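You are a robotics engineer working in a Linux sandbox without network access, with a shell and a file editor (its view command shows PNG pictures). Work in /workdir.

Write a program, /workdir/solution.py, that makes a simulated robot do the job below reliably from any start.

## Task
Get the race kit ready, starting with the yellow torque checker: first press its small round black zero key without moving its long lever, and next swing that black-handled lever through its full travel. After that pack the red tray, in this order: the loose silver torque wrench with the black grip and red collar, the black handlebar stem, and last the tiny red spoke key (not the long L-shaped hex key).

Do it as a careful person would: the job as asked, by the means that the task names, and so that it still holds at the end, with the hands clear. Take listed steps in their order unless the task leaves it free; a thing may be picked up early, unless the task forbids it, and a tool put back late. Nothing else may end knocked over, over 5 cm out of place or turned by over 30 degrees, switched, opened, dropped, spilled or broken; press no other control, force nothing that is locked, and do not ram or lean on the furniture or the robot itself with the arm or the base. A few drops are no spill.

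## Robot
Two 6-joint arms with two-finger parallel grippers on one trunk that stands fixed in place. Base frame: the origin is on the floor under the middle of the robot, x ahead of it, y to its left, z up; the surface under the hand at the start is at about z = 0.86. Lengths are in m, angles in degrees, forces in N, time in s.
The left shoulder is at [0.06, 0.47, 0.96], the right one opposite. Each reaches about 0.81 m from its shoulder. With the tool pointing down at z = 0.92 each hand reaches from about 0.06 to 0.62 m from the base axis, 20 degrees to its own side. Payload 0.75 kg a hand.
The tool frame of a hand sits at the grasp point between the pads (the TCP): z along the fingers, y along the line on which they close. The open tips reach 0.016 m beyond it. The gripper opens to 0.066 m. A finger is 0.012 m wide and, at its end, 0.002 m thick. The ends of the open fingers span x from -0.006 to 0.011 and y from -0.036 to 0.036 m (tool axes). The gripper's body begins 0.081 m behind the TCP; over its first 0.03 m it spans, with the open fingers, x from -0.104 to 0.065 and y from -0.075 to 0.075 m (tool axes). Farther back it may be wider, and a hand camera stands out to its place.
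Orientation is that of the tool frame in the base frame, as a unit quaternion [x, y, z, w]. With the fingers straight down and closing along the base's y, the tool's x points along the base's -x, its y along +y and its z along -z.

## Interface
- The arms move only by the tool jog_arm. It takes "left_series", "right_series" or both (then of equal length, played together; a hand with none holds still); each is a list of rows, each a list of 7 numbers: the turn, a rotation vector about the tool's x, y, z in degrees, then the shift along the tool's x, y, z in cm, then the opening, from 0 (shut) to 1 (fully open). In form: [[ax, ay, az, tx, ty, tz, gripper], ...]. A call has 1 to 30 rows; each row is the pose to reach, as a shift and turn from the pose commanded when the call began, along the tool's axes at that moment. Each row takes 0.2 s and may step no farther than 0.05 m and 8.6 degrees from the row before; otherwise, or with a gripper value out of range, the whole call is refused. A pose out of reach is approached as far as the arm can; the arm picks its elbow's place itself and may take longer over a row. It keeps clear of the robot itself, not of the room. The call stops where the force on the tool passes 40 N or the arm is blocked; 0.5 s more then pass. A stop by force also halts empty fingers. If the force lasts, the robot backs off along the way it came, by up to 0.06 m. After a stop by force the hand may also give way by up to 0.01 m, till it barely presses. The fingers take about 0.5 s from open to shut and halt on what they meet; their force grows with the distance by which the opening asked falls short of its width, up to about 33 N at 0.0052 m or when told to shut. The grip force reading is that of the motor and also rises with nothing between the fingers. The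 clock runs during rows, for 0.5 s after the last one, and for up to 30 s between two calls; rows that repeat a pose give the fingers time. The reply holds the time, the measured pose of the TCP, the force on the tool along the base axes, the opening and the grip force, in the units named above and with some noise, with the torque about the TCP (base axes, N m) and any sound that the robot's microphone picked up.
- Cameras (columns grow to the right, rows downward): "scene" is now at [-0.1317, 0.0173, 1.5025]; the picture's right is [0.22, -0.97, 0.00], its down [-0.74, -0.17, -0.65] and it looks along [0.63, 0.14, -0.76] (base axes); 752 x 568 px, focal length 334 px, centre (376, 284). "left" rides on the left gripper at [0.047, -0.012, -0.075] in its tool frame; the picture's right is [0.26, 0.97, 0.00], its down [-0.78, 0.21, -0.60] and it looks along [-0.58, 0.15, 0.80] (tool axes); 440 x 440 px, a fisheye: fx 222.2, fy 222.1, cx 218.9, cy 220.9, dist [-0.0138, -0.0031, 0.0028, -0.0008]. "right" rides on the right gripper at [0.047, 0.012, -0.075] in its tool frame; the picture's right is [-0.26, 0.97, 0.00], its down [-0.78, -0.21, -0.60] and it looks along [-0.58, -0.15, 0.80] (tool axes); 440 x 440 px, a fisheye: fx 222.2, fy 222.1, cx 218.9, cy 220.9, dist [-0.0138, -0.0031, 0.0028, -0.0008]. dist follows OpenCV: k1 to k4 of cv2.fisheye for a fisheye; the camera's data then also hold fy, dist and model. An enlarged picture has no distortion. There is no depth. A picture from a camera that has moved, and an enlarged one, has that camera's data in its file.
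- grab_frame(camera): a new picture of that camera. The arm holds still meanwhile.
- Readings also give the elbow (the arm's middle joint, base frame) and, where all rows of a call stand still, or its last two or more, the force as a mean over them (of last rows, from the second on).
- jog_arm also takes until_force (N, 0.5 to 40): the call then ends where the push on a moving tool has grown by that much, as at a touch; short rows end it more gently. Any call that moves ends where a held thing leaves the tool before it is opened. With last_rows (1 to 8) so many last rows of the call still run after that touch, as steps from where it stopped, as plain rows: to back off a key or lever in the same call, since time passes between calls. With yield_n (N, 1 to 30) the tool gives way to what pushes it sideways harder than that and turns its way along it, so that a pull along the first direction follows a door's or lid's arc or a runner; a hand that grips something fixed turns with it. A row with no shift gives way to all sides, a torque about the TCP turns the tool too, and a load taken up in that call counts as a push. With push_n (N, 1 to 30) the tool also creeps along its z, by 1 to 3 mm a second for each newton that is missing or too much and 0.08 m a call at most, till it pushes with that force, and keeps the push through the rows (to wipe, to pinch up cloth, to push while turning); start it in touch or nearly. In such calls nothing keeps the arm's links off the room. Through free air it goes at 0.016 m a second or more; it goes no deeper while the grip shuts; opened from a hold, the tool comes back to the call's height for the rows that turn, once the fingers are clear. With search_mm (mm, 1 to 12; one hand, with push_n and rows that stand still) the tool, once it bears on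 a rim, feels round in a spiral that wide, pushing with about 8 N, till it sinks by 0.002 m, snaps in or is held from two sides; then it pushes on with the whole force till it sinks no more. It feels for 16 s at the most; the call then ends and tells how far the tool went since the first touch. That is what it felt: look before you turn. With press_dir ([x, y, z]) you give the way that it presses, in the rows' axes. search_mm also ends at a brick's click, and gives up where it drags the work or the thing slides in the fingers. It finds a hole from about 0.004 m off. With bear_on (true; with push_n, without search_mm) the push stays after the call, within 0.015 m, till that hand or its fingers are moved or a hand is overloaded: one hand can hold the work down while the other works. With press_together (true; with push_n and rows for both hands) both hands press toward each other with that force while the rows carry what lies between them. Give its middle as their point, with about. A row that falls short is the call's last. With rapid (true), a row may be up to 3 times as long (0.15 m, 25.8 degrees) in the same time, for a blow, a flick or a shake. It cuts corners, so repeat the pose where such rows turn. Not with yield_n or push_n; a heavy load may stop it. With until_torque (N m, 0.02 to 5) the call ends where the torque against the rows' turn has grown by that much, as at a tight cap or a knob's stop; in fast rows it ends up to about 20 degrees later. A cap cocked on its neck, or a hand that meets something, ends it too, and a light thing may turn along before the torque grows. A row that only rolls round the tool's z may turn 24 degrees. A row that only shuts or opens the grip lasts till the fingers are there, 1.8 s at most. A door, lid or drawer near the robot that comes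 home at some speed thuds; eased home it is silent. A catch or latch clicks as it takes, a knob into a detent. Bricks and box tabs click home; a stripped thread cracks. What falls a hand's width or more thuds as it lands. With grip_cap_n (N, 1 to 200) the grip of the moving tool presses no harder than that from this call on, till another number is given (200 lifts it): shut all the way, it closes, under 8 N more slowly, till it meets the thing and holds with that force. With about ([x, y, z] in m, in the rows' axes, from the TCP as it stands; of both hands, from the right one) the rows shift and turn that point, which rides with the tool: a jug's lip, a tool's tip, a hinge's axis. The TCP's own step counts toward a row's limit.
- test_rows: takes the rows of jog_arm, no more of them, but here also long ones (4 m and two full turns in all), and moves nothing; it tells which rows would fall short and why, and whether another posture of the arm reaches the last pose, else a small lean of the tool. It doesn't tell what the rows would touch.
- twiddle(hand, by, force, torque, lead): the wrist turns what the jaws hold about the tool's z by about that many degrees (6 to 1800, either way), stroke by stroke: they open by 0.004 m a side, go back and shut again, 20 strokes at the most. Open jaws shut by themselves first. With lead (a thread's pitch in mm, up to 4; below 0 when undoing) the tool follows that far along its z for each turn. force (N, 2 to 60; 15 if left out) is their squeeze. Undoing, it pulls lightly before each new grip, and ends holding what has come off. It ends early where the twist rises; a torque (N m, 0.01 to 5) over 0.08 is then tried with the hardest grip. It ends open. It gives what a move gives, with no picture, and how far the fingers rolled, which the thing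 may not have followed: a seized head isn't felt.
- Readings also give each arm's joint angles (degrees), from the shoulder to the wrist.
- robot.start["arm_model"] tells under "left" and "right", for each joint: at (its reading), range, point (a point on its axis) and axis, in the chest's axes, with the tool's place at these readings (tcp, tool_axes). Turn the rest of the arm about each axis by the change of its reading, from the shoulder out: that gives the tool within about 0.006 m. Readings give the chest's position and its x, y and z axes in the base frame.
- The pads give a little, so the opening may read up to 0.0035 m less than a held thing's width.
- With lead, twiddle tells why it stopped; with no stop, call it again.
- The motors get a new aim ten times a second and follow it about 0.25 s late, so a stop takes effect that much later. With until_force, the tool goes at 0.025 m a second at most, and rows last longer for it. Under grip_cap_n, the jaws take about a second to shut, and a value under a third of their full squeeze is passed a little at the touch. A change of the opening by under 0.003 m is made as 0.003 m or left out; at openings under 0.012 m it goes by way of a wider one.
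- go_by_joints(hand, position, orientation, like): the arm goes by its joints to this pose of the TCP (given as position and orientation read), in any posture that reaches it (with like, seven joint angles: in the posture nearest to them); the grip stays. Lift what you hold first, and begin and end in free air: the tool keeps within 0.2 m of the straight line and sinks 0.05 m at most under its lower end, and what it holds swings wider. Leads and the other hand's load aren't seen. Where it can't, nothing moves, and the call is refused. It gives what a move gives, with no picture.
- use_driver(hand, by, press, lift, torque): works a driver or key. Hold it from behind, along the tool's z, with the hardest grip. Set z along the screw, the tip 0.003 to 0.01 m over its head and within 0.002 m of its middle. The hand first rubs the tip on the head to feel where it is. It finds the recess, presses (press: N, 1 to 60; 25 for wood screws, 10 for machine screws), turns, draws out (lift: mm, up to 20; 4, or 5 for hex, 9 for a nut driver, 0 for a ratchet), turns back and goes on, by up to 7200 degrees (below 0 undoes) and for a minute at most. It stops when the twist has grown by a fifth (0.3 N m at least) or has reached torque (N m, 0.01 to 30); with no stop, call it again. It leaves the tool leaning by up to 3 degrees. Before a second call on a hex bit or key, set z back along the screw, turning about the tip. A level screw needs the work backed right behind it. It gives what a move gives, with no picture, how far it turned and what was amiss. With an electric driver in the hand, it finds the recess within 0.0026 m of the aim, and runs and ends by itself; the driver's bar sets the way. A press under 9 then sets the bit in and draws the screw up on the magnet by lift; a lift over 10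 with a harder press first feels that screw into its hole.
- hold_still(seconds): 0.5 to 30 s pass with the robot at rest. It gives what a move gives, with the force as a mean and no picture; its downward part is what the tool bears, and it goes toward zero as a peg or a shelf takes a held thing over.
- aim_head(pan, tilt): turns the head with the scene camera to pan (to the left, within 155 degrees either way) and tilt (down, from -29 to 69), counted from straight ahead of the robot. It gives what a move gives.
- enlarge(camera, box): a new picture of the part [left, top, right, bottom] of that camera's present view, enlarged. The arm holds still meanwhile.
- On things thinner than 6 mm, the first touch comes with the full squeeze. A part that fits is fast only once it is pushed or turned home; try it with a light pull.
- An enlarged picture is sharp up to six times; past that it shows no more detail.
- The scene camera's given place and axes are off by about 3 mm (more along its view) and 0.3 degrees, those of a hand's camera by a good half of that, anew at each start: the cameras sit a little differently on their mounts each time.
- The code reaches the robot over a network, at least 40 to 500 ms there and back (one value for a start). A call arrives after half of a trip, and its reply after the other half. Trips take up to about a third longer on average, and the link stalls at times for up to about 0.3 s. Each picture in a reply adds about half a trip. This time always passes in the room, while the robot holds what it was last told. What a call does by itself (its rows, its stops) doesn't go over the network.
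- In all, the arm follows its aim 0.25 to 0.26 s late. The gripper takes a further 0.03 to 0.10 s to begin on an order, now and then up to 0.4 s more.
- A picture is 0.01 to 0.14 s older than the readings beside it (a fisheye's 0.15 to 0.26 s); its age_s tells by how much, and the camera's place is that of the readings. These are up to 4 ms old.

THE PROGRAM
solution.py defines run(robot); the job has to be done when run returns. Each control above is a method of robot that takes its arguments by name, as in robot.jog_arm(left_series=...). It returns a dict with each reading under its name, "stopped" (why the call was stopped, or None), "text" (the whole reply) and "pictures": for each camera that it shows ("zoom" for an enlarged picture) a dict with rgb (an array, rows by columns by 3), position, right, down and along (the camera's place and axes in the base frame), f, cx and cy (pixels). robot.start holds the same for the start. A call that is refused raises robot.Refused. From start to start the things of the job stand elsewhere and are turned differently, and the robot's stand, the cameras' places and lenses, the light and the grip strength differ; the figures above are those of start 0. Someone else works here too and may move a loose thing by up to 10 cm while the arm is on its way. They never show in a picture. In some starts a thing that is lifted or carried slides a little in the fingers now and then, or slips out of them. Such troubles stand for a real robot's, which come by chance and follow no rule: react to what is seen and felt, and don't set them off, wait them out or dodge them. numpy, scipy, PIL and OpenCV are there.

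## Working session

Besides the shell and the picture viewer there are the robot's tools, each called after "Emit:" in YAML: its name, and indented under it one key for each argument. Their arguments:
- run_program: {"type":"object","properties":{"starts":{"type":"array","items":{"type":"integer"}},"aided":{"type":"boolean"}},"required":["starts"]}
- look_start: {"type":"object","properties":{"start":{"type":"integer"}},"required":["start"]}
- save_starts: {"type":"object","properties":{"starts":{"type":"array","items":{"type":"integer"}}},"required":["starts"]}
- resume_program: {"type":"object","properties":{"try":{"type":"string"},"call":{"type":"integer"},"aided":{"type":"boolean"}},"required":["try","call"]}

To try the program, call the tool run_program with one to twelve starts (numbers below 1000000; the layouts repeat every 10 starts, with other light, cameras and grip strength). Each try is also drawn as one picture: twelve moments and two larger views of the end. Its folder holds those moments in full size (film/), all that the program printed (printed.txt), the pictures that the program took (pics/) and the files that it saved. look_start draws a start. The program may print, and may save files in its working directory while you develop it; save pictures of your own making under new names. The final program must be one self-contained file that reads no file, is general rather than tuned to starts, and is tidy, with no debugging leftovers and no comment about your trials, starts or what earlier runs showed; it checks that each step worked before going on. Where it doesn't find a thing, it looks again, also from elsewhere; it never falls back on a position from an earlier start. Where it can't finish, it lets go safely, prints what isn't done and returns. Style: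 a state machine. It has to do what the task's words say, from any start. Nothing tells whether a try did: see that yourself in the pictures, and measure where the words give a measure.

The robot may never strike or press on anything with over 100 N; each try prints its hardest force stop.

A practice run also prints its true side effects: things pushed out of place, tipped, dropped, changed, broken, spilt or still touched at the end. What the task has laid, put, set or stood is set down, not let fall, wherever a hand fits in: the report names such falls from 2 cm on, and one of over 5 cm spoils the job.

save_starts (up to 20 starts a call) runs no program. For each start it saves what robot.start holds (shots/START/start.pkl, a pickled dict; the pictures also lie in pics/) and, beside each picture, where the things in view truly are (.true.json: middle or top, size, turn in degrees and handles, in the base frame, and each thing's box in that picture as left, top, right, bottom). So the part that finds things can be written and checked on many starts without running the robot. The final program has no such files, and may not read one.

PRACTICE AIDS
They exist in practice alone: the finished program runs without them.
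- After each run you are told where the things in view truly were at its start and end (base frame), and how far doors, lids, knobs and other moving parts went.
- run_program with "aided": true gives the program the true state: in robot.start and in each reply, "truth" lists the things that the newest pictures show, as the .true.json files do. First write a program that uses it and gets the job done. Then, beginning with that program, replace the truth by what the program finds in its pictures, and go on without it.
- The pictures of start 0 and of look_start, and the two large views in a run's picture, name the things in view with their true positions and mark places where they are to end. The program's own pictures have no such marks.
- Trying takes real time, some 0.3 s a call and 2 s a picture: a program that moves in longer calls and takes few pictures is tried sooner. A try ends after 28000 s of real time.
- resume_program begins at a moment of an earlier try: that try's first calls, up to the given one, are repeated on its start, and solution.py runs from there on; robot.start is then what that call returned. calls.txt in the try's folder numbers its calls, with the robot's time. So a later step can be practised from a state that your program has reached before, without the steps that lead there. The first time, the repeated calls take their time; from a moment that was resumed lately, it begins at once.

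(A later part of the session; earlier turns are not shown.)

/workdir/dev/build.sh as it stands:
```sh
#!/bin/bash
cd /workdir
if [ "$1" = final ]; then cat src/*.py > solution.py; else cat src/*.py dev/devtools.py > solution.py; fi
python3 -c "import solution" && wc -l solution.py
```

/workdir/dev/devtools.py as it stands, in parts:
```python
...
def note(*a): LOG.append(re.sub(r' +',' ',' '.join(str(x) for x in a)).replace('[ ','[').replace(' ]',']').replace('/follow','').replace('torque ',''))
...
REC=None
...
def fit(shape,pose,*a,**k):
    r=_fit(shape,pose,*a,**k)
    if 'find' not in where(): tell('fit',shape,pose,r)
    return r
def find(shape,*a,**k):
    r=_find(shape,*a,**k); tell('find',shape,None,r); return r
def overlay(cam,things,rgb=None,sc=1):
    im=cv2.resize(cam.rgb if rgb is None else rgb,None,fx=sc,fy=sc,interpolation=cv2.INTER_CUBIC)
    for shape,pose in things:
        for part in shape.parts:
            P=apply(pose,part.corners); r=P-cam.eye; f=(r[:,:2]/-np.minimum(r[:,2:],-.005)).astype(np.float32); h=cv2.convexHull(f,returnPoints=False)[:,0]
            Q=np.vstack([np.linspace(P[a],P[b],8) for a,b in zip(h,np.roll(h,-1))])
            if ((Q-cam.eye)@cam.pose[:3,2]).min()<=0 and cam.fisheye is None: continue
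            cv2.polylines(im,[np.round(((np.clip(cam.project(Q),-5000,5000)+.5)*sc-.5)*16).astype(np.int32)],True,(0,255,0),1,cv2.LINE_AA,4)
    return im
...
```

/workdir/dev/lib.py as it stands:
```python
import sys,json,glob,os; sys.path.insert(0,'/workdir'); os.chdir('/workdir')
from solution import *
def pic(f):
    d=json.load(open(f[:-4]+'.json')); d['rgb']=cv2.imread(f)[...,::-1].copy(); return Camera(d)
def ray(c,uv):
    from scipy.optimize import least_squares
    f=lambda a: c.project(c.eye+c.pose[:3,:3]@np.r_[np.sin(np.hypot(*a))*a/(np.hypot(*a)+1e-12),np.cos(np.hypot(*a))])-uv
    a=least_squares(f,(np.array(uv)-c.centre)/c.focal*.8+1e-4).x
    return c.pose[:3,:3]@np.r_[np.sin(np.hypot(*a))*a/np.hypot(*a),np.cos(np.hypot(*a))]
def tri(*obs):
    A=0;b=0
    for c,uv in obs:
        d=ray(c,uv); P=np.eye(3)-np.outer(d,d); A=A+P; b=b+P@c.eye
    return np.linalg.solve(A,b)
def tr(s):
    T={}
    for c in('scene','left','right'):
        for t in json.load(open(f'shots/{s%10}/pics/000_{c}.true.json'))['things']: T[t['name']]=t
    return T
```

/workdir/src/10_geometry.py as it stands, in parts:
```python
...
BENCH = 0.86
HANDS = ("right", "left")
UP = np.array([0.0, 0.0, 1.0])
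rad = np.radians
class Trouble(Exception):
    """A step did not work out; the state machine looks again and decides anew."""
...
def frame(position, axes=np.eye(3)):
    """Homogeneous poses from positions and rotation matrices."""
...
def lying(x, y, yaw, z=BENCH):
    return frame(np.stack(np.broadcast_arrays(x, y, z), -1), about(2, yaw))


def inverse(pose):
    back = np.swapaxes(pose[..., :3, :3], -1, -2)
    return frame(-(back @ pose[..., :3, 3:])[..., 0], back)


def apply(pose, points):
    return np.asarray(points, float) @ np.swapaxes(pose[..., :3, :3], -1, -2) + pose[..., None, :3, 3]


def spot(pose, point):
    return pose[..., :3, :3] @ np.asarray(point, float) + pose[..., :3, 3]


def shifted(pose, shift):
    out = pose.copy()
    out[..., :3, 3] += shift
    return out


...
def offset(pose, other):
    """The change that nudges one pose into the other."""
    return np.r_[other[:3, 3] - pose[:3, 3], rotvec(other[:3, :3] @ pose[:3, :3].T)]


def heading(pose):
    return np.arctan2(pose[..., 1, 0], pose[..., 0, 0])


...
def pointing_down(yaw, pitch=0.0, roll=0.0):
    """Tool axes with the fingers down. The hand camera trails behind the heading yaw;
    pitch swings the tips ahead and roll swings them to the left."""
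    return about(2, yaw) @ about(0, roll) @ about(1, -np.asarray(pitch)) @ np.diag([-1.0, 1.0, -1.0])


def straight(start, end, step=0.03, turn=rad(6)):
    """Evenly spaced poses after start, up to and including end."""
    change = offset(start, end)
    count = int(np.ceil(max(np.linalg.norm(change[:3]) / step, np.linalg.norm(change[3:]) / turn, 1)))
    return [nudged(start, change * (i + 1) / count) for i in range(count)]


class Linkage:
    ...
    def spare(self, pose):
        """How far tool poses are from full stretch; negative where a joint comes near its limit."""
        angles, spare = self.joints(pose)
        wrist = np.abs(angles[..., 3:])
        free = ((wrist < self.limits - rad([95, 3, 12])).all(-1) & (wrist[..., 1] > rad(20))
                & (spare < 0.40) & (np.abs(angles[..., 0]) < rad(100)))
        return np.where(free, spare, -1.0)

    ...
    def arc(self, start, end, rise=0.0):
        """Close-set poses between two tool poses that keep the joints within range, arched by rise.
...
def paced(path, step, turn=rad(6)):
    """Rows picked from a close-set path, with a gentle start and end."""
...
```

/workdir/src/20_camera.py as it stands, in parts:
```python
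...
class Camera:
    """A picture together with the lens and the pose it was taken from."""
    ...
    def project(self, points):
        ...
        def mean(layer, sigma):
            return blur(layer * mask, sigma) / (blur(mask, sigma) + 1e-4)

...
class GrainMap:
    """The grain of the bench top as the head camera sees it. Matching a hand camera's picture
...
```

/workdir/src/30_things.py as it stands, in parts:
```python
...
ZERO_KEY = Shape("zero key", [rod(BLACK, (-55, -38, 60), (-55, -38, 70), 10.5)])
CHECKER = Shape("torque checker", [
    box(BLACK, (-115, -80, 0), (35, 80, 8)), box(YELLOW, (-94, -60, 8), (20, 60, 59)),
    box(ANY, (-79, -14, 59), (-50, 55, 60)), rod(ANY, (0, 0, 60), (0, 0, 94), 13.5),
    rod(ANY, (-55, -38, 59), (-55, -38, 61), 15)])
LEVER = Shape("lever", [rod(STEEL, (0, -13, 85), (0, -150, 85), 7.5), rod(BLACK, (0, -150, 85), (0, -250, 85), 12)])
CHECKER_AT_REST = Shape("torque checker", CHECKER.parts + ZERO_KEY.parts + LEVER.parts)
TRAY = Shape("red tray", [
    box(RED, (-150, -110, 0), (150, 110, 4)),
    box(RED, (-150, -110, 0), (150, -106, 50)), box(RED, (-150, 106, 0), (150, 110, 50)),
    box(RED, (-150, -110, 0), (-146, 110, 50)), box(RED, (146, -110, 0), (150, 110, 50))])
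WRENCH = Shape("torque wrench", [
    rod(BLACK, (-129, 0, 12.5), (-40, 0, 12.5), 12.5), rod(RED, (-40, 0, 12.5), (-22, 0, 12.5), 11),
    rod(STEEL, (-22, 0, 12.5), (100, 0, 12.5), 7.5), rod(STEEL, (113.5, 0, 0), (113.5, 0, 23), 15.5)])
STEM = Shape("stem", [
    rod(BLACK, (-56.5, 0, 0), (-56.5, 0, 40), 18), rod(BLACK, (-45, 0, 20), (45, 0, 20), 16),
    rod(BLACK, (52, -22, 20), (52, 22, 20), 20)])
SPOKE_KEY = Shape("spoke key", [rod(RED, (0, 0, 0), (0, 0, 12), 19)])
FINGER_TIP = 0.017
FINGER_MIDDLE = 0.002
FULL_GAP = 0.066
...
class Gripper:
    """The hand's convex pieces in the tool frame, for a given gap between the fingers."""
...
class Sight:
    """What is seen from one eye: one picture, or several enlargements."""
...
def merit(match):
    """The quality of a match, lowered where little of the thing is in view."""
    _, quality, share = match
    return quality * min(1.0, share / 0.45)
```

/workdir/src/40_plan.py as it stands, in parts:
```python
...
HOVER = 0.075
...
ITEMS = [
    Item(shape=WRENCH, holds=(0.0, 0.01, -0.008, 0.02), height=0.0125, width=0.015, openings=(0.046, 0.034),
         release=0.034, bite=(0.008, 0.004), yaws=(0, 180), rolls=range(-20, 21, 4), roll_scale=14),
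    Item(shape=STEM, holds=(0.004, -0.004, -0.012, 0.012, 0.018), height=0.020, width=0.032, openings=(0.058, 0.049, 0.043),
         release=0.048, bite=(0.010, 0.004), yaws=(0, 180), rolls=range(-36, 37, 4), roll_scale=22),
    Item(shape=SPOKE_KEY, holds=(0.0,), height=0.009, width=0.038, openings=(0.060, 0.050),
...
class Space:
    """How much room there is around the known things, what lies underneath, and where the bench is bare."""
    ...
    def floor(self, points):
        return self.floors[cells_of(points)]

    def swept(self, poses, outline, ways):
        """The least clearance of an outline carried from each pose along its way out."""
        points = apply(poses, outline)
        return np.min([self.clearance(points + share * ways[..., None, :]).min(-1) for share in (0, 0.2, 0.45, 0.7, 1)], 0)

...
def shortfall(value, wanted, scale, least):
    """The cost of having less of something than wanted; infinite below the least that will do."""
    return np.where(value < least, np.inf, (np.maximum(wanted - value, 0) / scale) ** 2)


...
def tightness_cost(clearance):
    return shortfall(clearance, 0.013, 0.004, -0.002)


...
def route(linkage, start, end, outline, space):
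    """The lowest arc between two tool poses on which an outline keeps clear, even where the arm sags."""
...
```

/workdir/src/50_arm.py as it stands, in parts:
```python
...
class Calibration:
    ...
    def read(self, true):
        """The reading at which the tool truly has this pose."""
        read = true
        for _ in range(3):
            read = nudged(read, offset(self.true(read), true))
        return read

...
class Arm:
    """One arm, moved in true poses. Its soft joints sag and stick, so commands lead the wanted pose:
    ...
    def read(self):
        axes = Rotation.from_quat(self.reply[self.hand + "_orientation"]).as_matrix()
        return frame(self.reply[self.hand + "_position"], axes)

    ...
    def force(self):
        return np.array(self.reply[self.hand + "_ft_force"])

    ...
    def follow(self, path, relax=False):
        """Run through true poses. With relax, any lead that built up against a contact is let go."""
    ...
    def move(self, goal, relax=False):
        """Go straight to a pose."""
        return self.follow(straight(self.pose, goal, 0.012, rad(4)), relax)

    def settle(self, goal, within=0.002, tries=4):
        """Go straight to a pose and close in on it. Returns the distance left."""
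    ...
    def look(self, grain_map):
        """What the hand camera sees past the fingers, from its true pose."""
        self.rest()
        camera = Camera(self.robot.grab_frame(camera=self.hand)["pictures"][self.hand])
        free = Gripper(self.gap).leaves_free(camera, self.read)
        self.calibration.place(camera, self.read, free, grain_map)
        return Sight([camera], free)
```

```bash
cd /workdir; python3 - <<'E'
s=open('src/40_plan.py').read()
s=s.replace("return shortfall(clearance, 0.013, 0.004, -0.002)","return shortfall(clearance, 0.013, 0.005, 0.0012) + shortfall(clearance, 0.006, 0.0015, 0)")
open('src/40_plan.py','w').write(s)
E
dev/build.sh; cd dev; python3 p1.py 0 1 2 5 8 9 | grep  "stem"
```

```text
1326 solution.py
0 stem l tray  cost 8.4 tilt30 roll12 open 43 spare 27/32 -> 242/215 room 7 -> 19 goal [408. 184.] 180 out [-8. 40.] tcp [ 9. -1. 24.] 1.1s
1 stem l tray  cost 10.1 tilt24 roll24 open 49 spare 18/21 -> 85/64 room 10 -> 18 goal [408. 184.] 180 out [-6. 33.] tcp [15.  4. 29.] 1.1s
2 stem l tray  cost 23.1 tilt30 roll28 open 43 spare 9/26 -> 198/172 room 3 -> 20 goal [442. 168.] 15 out [-18.  40.] tcp [14.  5. 29.] 0.9s
5 stem l tray  cost 5.4 tilt23 roll20 open 49 spare 43/23 -> 270/238 room 10 -> 18 goal [311. 256.] 91 out [0. 0.] tcp [ 0.  3. 28.] 1.1s
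8 stem l tray  cost 3.1 tilt36 roll4 open 58 spare 40/24 -> 69/51 room 12 -> 18 goal [428. 196.] -103 out [0. 0.] tcp [ 4.  0. 24.] 0.8s
9 stem l tray  cost 4.1 tilt16 roll-4 open 49 spare 45/25 -> 231/201 room 9 -> 21 goal [396. 228.] -176 out [0. 0.] tcp [11. -0. 23.] 1.0s
```

```bash
cd /workdir; cat > src/60_job.py <<'E'


# ---------------------------------------------------------------- the job

LEVER_TRAVEL = rad(30)
LEVER_HOLD = frame([0, -0.238, 0.085], pointing_down(rad(90), rad(27), rad(-30)))
BENCH_AREA = ((0.19, -0.50), (0.72, 0.50))
GOOD_MATCH = 0.5


class State(Enum):
    PREPARE = auto()
    SURVEY = auto()
    PRESS_ZERO = auto()
    SWING_LEVER = auto()
    APPROACH = auto()
    GRASP = auto()
    CARRY = auto()
    SET_DOWN = auto()
    RECOVER = auto()
    FINISH = auto()


class Job:
    """The state machine. Each state is a method that returns the next state."""

    def __init__(self, robot):
        self.robot = robot
        self.arms = [Arm(robot, hand) for hand in HANDS]
        self.scene = self.sight = self.grain_map = None
        self.places = {}
        self.zeroed = self.swung = False
        self.packed = set()
        self.item = self.plan = self.held = None
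        self.troubles = 0

    def run(self):
        state = State.PREPARE
        while state is not None:
            try:
                state = getattr(self, state.name.lower())()
            except Trouble as trouble:
                print(f"{state.name.lower()}: {trouble}")
                self.troubles += 1
                if self.troubles > 6:
                    return
                state = State.RECOVER

    # ------------------------------------------------------------ seeing

    def others(self, *left_out):
        return [(shape, pose) for shape, pose in self.places.items() if shape not in left_out]

    def space(self, *left_out):
        return Space(self.others(*left_out), self.grain_map, self.scene.eye)

    def enlarged(self, points, margin=0.0):
        """An enlargement by the head camera of where some points appear."""
        pixels = self.scene.project(np.vstack([np.array(points) - margin, np.array(points) + margin]))
        corners = np.clip([pixels.min(0), pixels.max(0)], 0, np.array(self.scene.rgb.shape[1::-1]) - 1)
        return Camera(self.robot.enlarge(camera="scene", box=[int(v) for v in corners.ravel()])["pictures"]["zoom"])

    def confirm(self, shape, sight, *left_out):
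        """Correct a thing's place by a closer sight of it. Returns how far its parts have shifted."""
        before = self.places[shape]
        match = fit(shape, before, [sight], self.others(shape, *left_out), (0, 1) if shape is SPOKE_KEY else (0, 1, 5))
        if merit(match) < GOOD_MATCH * 0.8:
            raise Trouble(f"the {shape.name} is not where it was")
        self.places[shape] = match[0]
        return np.linalg.norm(apply(match[0], shape.corners) - apply(before, shape.corners), axis=1).max()

    def lever_angle(self, arm, guess):
        """How far the lever has swung, as the head camera sees it past the hand."""
        checker = self.places[CHECKER_AT_REST]
        guessed = checker @ lying(0, 0, -guess, 0)
        sight = Sight([self.enlarged(apply(guessed, LEVER.corners), 0.03)])
        pose = fit(LEVER, guessed, [sight], [(CHECKER, checker), (Gripper(arm.gap), arm.pose)], (5,), checker)[0]
        return -heading(inverse(checker) @ pose)

    # ------------------------------------------------------------ moving

    def go(self, arm, goal, load=None):
        """Travel to a pose over the known things; load is the outline of what the hand holds."""
        outline = np.vstack([Gripper(arm.gap).outline] + ([] if load is None else [load]))
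        space = self.space(*([] if load is None else [self.item.shape])) if self.places else None
        for step in (0.03, 0.015, 0.015):
            path = route(arm.linkage, arm.pose, goal, outline, space) if space else arm.linkage.arc(arm.pose, goal)
            if arm.follow(paced(path, step), relax=True):
                return
            if load is not None:
                self.check_hold(arm)
        raise Trouble(f"the {arm.hand} arm does not get through")

    def park(self, arm):
        goal = frame([0.22, 0.5 * arm.side, 1.12], pointing_down(0))
        if np.linalg.norm(offset(arm.pose, goal)[:3]) > 0.04:
            self.go(arm, goal)

    def calibrate(self, arm):
        """Show the hand camera the bench from several poses until its true pose is known."""
        for x, y, z, yaw, pitch in ((0.27, 0.33, 1.06, 20, 5), (0.30, 0.28, 1.03, -90, 10), (0.33, 0.10, 1.05, -30, 15),
                                    (0.30, 0.22, 1.03, 0, 0), (0.36, 0.25, 1.04, -50, 10), (0.26, 0.30, 1.02, -20, 15)):
            if arm.calibration.views < 3:
                self.go(arm, frame([x, y * arm.side, z], pointing_down(rad(yaw * arm.side), rad(pitch))))
                arm.look(self.grain_map)
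        self.park(arm)
        if arm.calibration.views < 2:
            raise Trouble(f"the {arm.hand} hand cannot find itself over the bench")

    def nearer_arm(self, point):
        return min(self.arms, key=lambda arm: np.linalg.norm(point - arm.linkage.shoulder))

    def check_hold(self, arm):
        if arm.gap < 0.5 * self.item.width:
            self.held = None
            raise Trouble(f"the {self.item.shape.name} is not in the fingers")

    # ------------------------------------------------------------ states

    def prepare(self):
        self.robot.aim_head(pan=0, tilt=48)
        self.scene = Camera(self.robot.grab_frame(camera="scene")["pictures"]["scene"])
        return State.SURVEY

    def survey(self):
        """With both hands out of the way, find everything and pick the next step."""
        for arm in self.arms:
            self.park(arm)
        tiles = [self.enlarged([[x, y + dy, BENCH] for x in (0.18, 0.78) for dy in (-0.18, 0.18)]) for y in (0, -0.33, 0.33)]
        self.sight, self.grain_map = Sight(tiles), GrainMap(tiles)
        self.places = {}
        for shape in (CHECKER_AT_REST, TRAY, WRENCH, STEM, SPOKE_KEY):
            match = find(shape, self.sight, self.others(), *BENCH_AREA)
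            if merit(match) > GOOD_MATCH:
                self.places[shape] = match[0]
        space = self.space(WRENCH, STEM, SPOKE_KEY)
        for shape in {WRENCH, STEM, SPOKE_KEY} & set(self.places):
            pose = self.places[shape]
            pose[2, 3] = space.floor(apply(pose, shape.outline)).mean()
            self.places[shape] = fit(shape, pose, [self.sight], self.others(shape), (0, 1) if shape is SPOKE_KEY else (0, 1, 5))[0]
        for arm in self.arms:
            self.calibrate(arm)
        if not self.zeroed:
            return State.PRESS_ZERO
        if not self.swung:
            return State.SWING_LEVER
        self.item = next((item for item in ITEMS if item.shape not in self.packed), None)
        return State.APPROACH if self.item else State.FINISH

    def press_zero(self):
        """Press the zero key with shut fingers that lean away from the lever, until it has clicked."""
        arm = self.nearer_arm(spot(self.places[CHECKER_AT_REST], ZERO_KEY.middle))
        axes = pointing_down(rad(-40 * arm.side), rad(28))
        on_key = frame(ZERO_KEY.middle + 0.005 * UP - axes @ [FINGER_MIDDLE, 0, FINGER_TIP], axes)
        arm.grip(0)
        self.go(arm, shifted(self.places[CHECKER_AT_REST] @ on_key, 0.06 * UP))
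        self.confirm(CHECKER_AT_REST, arm.look(self.grain_map))
        touch = self.places[CHECKER_AT_REST] @ on_key
        for height in (0.035, 0.018, 0.008):
            arm.move(shifted(touch, height * UP))
        light, pushes_since_click = arm.force[2], 0
        for _ in range(14):
            went = arm.move(shifted(arm.pose, -0.003 * UP))
            self.zeroed |= "click" in arm.reply.get("heard", "")
            pushes_since_click += self.zeroed
            if not went or pushes_since_click > 2 or arm.force[2] - light > 28:
                break
        arm.move(shifted(touch, 0.06 * UP), relax=True)
        if not self.zeroed:
            raise Trouble("the zero key did not click")
        return State.SWING_LEVER

    def swing_lever(self):
        """Take the sprung lever by its handle, draw it round to its stop and ease it back."""
        checker = self.places[CHECKER_AT_REST]
        hold = checker @ LEVER_HOLD
        arm = self.nearer_arm(hold[:3, 3])

        def turned():
            x, y, _ = spot(inverse(checker), arm.pose[:3, 3])
            return np.arctan2(-x, -y)

        def draw(step):
            """Carry the hand round the pivot, giving way to forces along the lever and upright."""
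            pose = arm.pose
            along = (pose[:3, 3] - checker[:3, 3]) * [1, 1, 0]
            along /= np.linalg.norm(along)
            give = 0.0002 * (arm.force @ along) * along + 0.0004 * arm.force[2] * UP
            arm.follow([checker @ lying(0, 0, -step * share, 0) @ inverse(checker) @ shifted(pose, give * share)
                        for share in (0.25, 0.5, 0.75, 1)])

        self.go(arm, shifted(hold, -0.07 * hold[:3, 2]))
        arm.grip(FULL_GAP)
        arm.look(self.grain_map)
        for distance in (0.03, 0.01, 0):
            arm.move(shifted(hold, -distance * hold[:3, 2]))
        arm.grip(0)
        if not 0.015 < arm.gap < 0.028:
            raise Trouble("the lever's handle is not in the fingers")
        for _ in range(12):
            if turned() < LEVER_TRAVEL - rad(5):
                draw(rad(3.5))
        angle = self.lever_angle(arm, turned())
        for _ in range(8):
            before = angle
            draw(np.clip(LEVER_TRAVEL + rad(0.2) - angle, rad(0.6), rad(1.5)))
            angle = self.lever_angle(arm, turned())
            if angle > LEVER_TRAVEL - rad(0.2) or LEVER_TRAVEL - rad(1) < angle < before + rad(0.2):
                break
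        self.swung = angle > LEVER_TRAVEL - rad(1)
        for _ in range(14):
            if turned() > rad(0.7):
                draw(-min(turned(), rad(4)))
        arm.grip(FULL_GAP)
        arm.move(shifted(hold, -0.07 * hold[:3, 2]), relax=True)
        if not self.swung:
            raise Trouble(f"the lever went only {np.degrees(angle):.0f} degrees")
        return State.SURVEY

    def approach(self):
        """Choose arm, grip and goal for the next thing, and go over it."""
        shape = self.item.shape
        if shape not in self.places:
            raise Trouble(f"the {shape.name} is not to be seen")
        self.plan = plan_move(self.item, self.places[shape], self.arms, self.space(shape), self.item is not ITEMS[-1])
        if self.plan is None:
            raise Trouble(f"no hand can take the {shape.name} where it lies")
        for arm in self.arms:
            if arm is not self.plan.arm:
                self.park(arm)
        self.plan.arm.grip(self.plan.opening)
        self.go(self.plan.arm, shifted(self.plan.tool, self.plan.way_in))
        return State.GRASP

    def grasp(self):
        """Close in on the thing, looking again on the way, then take and lift it."""
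        plan, arm, shape = self.plan, self.plan.arm, self.item.shape
        grip = inverse(plan.lies) @ plan.tool
        for share in (0.5, 0.18):
            if self.confirm(shape, arm.look(self.grain_map)) > 0.012:
                return State.APPROACH
            arm.move(shifted(self.places[shape] @ grip, share * plan.way_in))
        tool = self.places[shape] @ grip
        arm.move(shifted(tool, 0.06 * plan.way_in))
        if arm.settle(tool, 0.0015, 3) > 0.008:
            raise Trouble(f"the fingers do not get round the {shape.name}")
        arm.grip(0)
        self.check_hold(arm)
        self.held = inverse(arm.pose) @ self.places[shape]
        self.held[1, 3] = inverse(grip)[1, 3]
        self.held[:3, :3] = grip[:3, :3].T
        arm.move(shifted(tool, plan.way_out), relax=True)
        self.check_hold(arm)
        return State.CARRY

    def carry(self):
        """See how the thing sits in the fingers and where it can go, and bring it over that spot."""
        plan, arm, shape = self.plan, self.plan.arm, self.item.shape
        near = arm.look(self.grain_map)
        self.check_hold(arm)
        far = Sight([self.enlarged(apply(arm.pose @ self.held, shape.corners), 0.03)])
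        pose = fit(shape, arm.pose @ self.held, [near, far], self.others(shape), (0, 2, 4), arm.pose)[0]
        self.held = inverse(arm.pose) @ pose
        hover = shifted(plan.goal @ inverse(self.held), HOVER * UP)
        if np.linalg.norm(offset(arm.pose, hover)[:2]) < 0.012:
            return State.SET_DOWN
        self.go(arm, hover, apply(self.held, shape.outline))
        return State.CARRY

    def set_down(self):
        """Lower the thing till it rests, let go and draw back."""
        plan, arm, shape = self.plan, self.plan.arm, self.item.shape
        tool = plan.goal @ inverse(self.held)
        for height in (0.04, 0.015, 0.004):
            arm.move(shifted(tool, height * UP))
            self.check_hold(arm)
        for _ in range(5):
            before = arm.pose[2, 3]
            arm.move(shifted(arm.pose, -0.004 * UP))
            if before - arm.pose[2, 3] < 0.0012 and arm.pose[2, 3] < tool[2, 3] + 0.004:
                break
        self.check_hold(arm)
        self.places[shape] = plan.goal
        arm.grip(self.item.release)
        self.held = None
        if not plan.relay:
            self.packed.add(shape)
        clear = shifted(arm.pose, -0.02 * arm.pose[:3, 2])
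        arm.follow(straight(arm.pose, clear, 0.01) + straight(clear, shifted(clear, 0.06 * UP), 0.015), relax=True)
        return State.SURVEY

    def recover(self):
        for arm in self.arms:
            if arm.pose[2, 3] < BENCH + 0.09:
                arm.grip(max(arm.gap + 0.015, 0.05))
                arm.move(shifted(arm.pose, -0.06 * arm.pose[:3, 2]), relax=True)
        return State.SURVEY

    def finish(self):
        for arm in self.arms:
            self.park(arm)
        return None


def run(robot):
    Job(robot).run()
E
python3 - <<'E'
s=open('dev/devtools.py').read()
s=s.replace("def overlay(",'''_plan_move=plan_move
def plan_move(item,pose,arms,sp,*a,**k):
    pl=_plan_move(item,pose,arms,sp,*a,**k)
    if pl is None: note('NO PLAN'); return pl
    a=pl.arm; t=pl.tool; put=pl.goal@inverse(pl.lies)@t
    note('#%d PLAN'%len(REC.log) if REC else '',item.shape.name,a.hand,'relay' if pl.relay else 'tray','cost %.1f'%pl.cost,'tilt%.0f roll%.0f'%(np.degrees(np.arccos(-t[2,2])),np.degrees(np.arcsin(t[2,1]))),'open %.0f'%(pl.opening*1e3),'spare %.0f/%.0f -> %.0f/%.0f'%tuple(1e3*a.linkage.spare(x) for x in(t,shifted(t,pl.way_out),put,shifted(put,HOVER*UP))),'room %.0f'%(1e3*sp.swept(t,Gripper(pl.opening).outline,pl.way_in)),'goal',(pl.goal[:2,3]*1e3).round(),'%.0f'%np.degrees(heading(pl.goal)),'tcp',(spot(inverse(pl.lies),t[:3,3])*1e3).round())
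    return pl
_print=print
def print(*a,**k):
    if REC: note('PRINT',*a)
    _print(*a,**k)
def overlay(''')
open('dev/devtools.py','w').write(s)
E
dev/build.sh
```

```text
1450 solution.py
```

Emit:
run_program:
  starts: [4]
  aided: true

```text
start 4: the program ran to its end; ended at 438 s after 243 calls; force stops 2, the hardest at 40 N; side effects: spoke key was let fall 2 cm into its place; picture: runs/008_start4/film.png
truly, at the start (base frame, m): torque checker zero key middle [0.48, -0.078, 0.925], slid to -0.0 (shut 0.0, open 0.004); torque checker lever middle [0.535, -0.168, 0.945], turned to 0.0 degrees (shut 0.0, open 30.0); torque wrench middle [0.3, -0.241, 0.876], turned 90.0 degrees; race tray top [0.36, 0.2, 0.864], turned 0.0 degrees; stem middle [0.535, 0.059, 0.88], turned 0.0 degrees; spoke key middle [0.4, -0.1, 0.867], turned 0.0 degrees; microfibre cloth middle [0.308, -0.043, 0.861], its own corners [[0.235, 0.036, 0.861], [0.231, -0.111, 0.863], [0.378, -0.119, 0.861], [0.382, 0.028, 0.863]], 100% lying open; brake pad middle [0.55, 0.46, 0.862], turned -90.0 degrees; red race tray middle [0.36, 0.2, 0.885], turned 0.0 degrees; hex key middle [0.571, 0.315, 0.869], turned -80.0 degrees; brake pad middle [0.6, 0.51, 0.862], turned -60.0 degrees
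truly, at the end (base frame, m): torque checker zero key middle [0.48, -0.078, 0.925], slid to -0.0 (shut 0.0, open 0.004); torque checker lever middle [0.535, -0.168, 0.945], turned to 0.0 degrees (shut 0.0, open 30.0); torque wrench middle [0.346, 0.254, 0.88], turned 2.0 degrees; race tray top [0.345, 0.197, 0.864], turned -2.0 degrees; stem middle [0.397, 0.228, 0.899], turned -154.0 degrees; spoke key middle [0.326, 0.138, 0.871], turned 143.0 degrees; red race tray middle [0.345, 0.197, 0.885], turned -2.0 degrees; clamped wheel middle [0.5, -0.76, 1.27], turned to 0.0 degrees (shut 0.0, open 360.0); brake pad middle [0.55, 0.46, 0.862], turned -90.0 degrees; hex key middle [0.571, 0.315, 0.869], turned -80.0 degrees
truly, parts that move: torque checker zero key slides from 0 (shut) to 4 (open) mm: -0 at the start, -0 to 4 on the way, -0 at the end; torque checker lever turns from 0 (shut) to 30 (open) degrees: 0 at the start, 0 to 29.7 on the way, 0 at the end; clamped wheel turns from 0 (shut) to 360 (open) degrees: 0 at the start, 0 to 0 on the way, 0 at the end; chains drawer slides from 0 (shut) to 470 (open) mm: 0 at the start, 0 to 0 on the way, 0 at the end; cassettes drawer slides from 0 (shut) to 470 (open) mm: 0 at the start, 0 to 0 on the way, 0 at the end; thickness gauge plunger slides from 0 (shut) to 45 (open) mm: -0 at the start, -0 to -0 on the way, -0 at the end
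carry: the right arm does not get through
```

```bash
cd /workdir; wc -l src/*.py dev/*.py; ls runs/008_start4
```

```text
   177 src/10_geometry.py
   195 src/20_camera.py
   300 src/30_things.py
   235 src/40_plan.py
   149 src/50_arm.py
   306 src/60_job.py
    32 dev/base.py
    34 dev/cam.py
    88 dev/devtools.py
    39 dev/e1.py
     5 dev/e2.py
    21 dev/e3.py
    27 dev/jl.py
    19 dev/lib.py
     9 dev/mont.py
    33 dev/p1.py
    19 dev/p2.py
   126 dev/reg.py
    10 dev/t1.py
     5 dev/t2.py
    18 dev/t3.py
    26 dev/t4.py
    16 dev/t5.py
    21 dev/t6.py
    21 dev/t7.py
    18 dev/t8.py
     9 dev/t9.py
    13 dev/truths.py
  1971 total
calls.txt
film
film.png
log.pkl
log.txt
pics
printed.txt
solution.py
```

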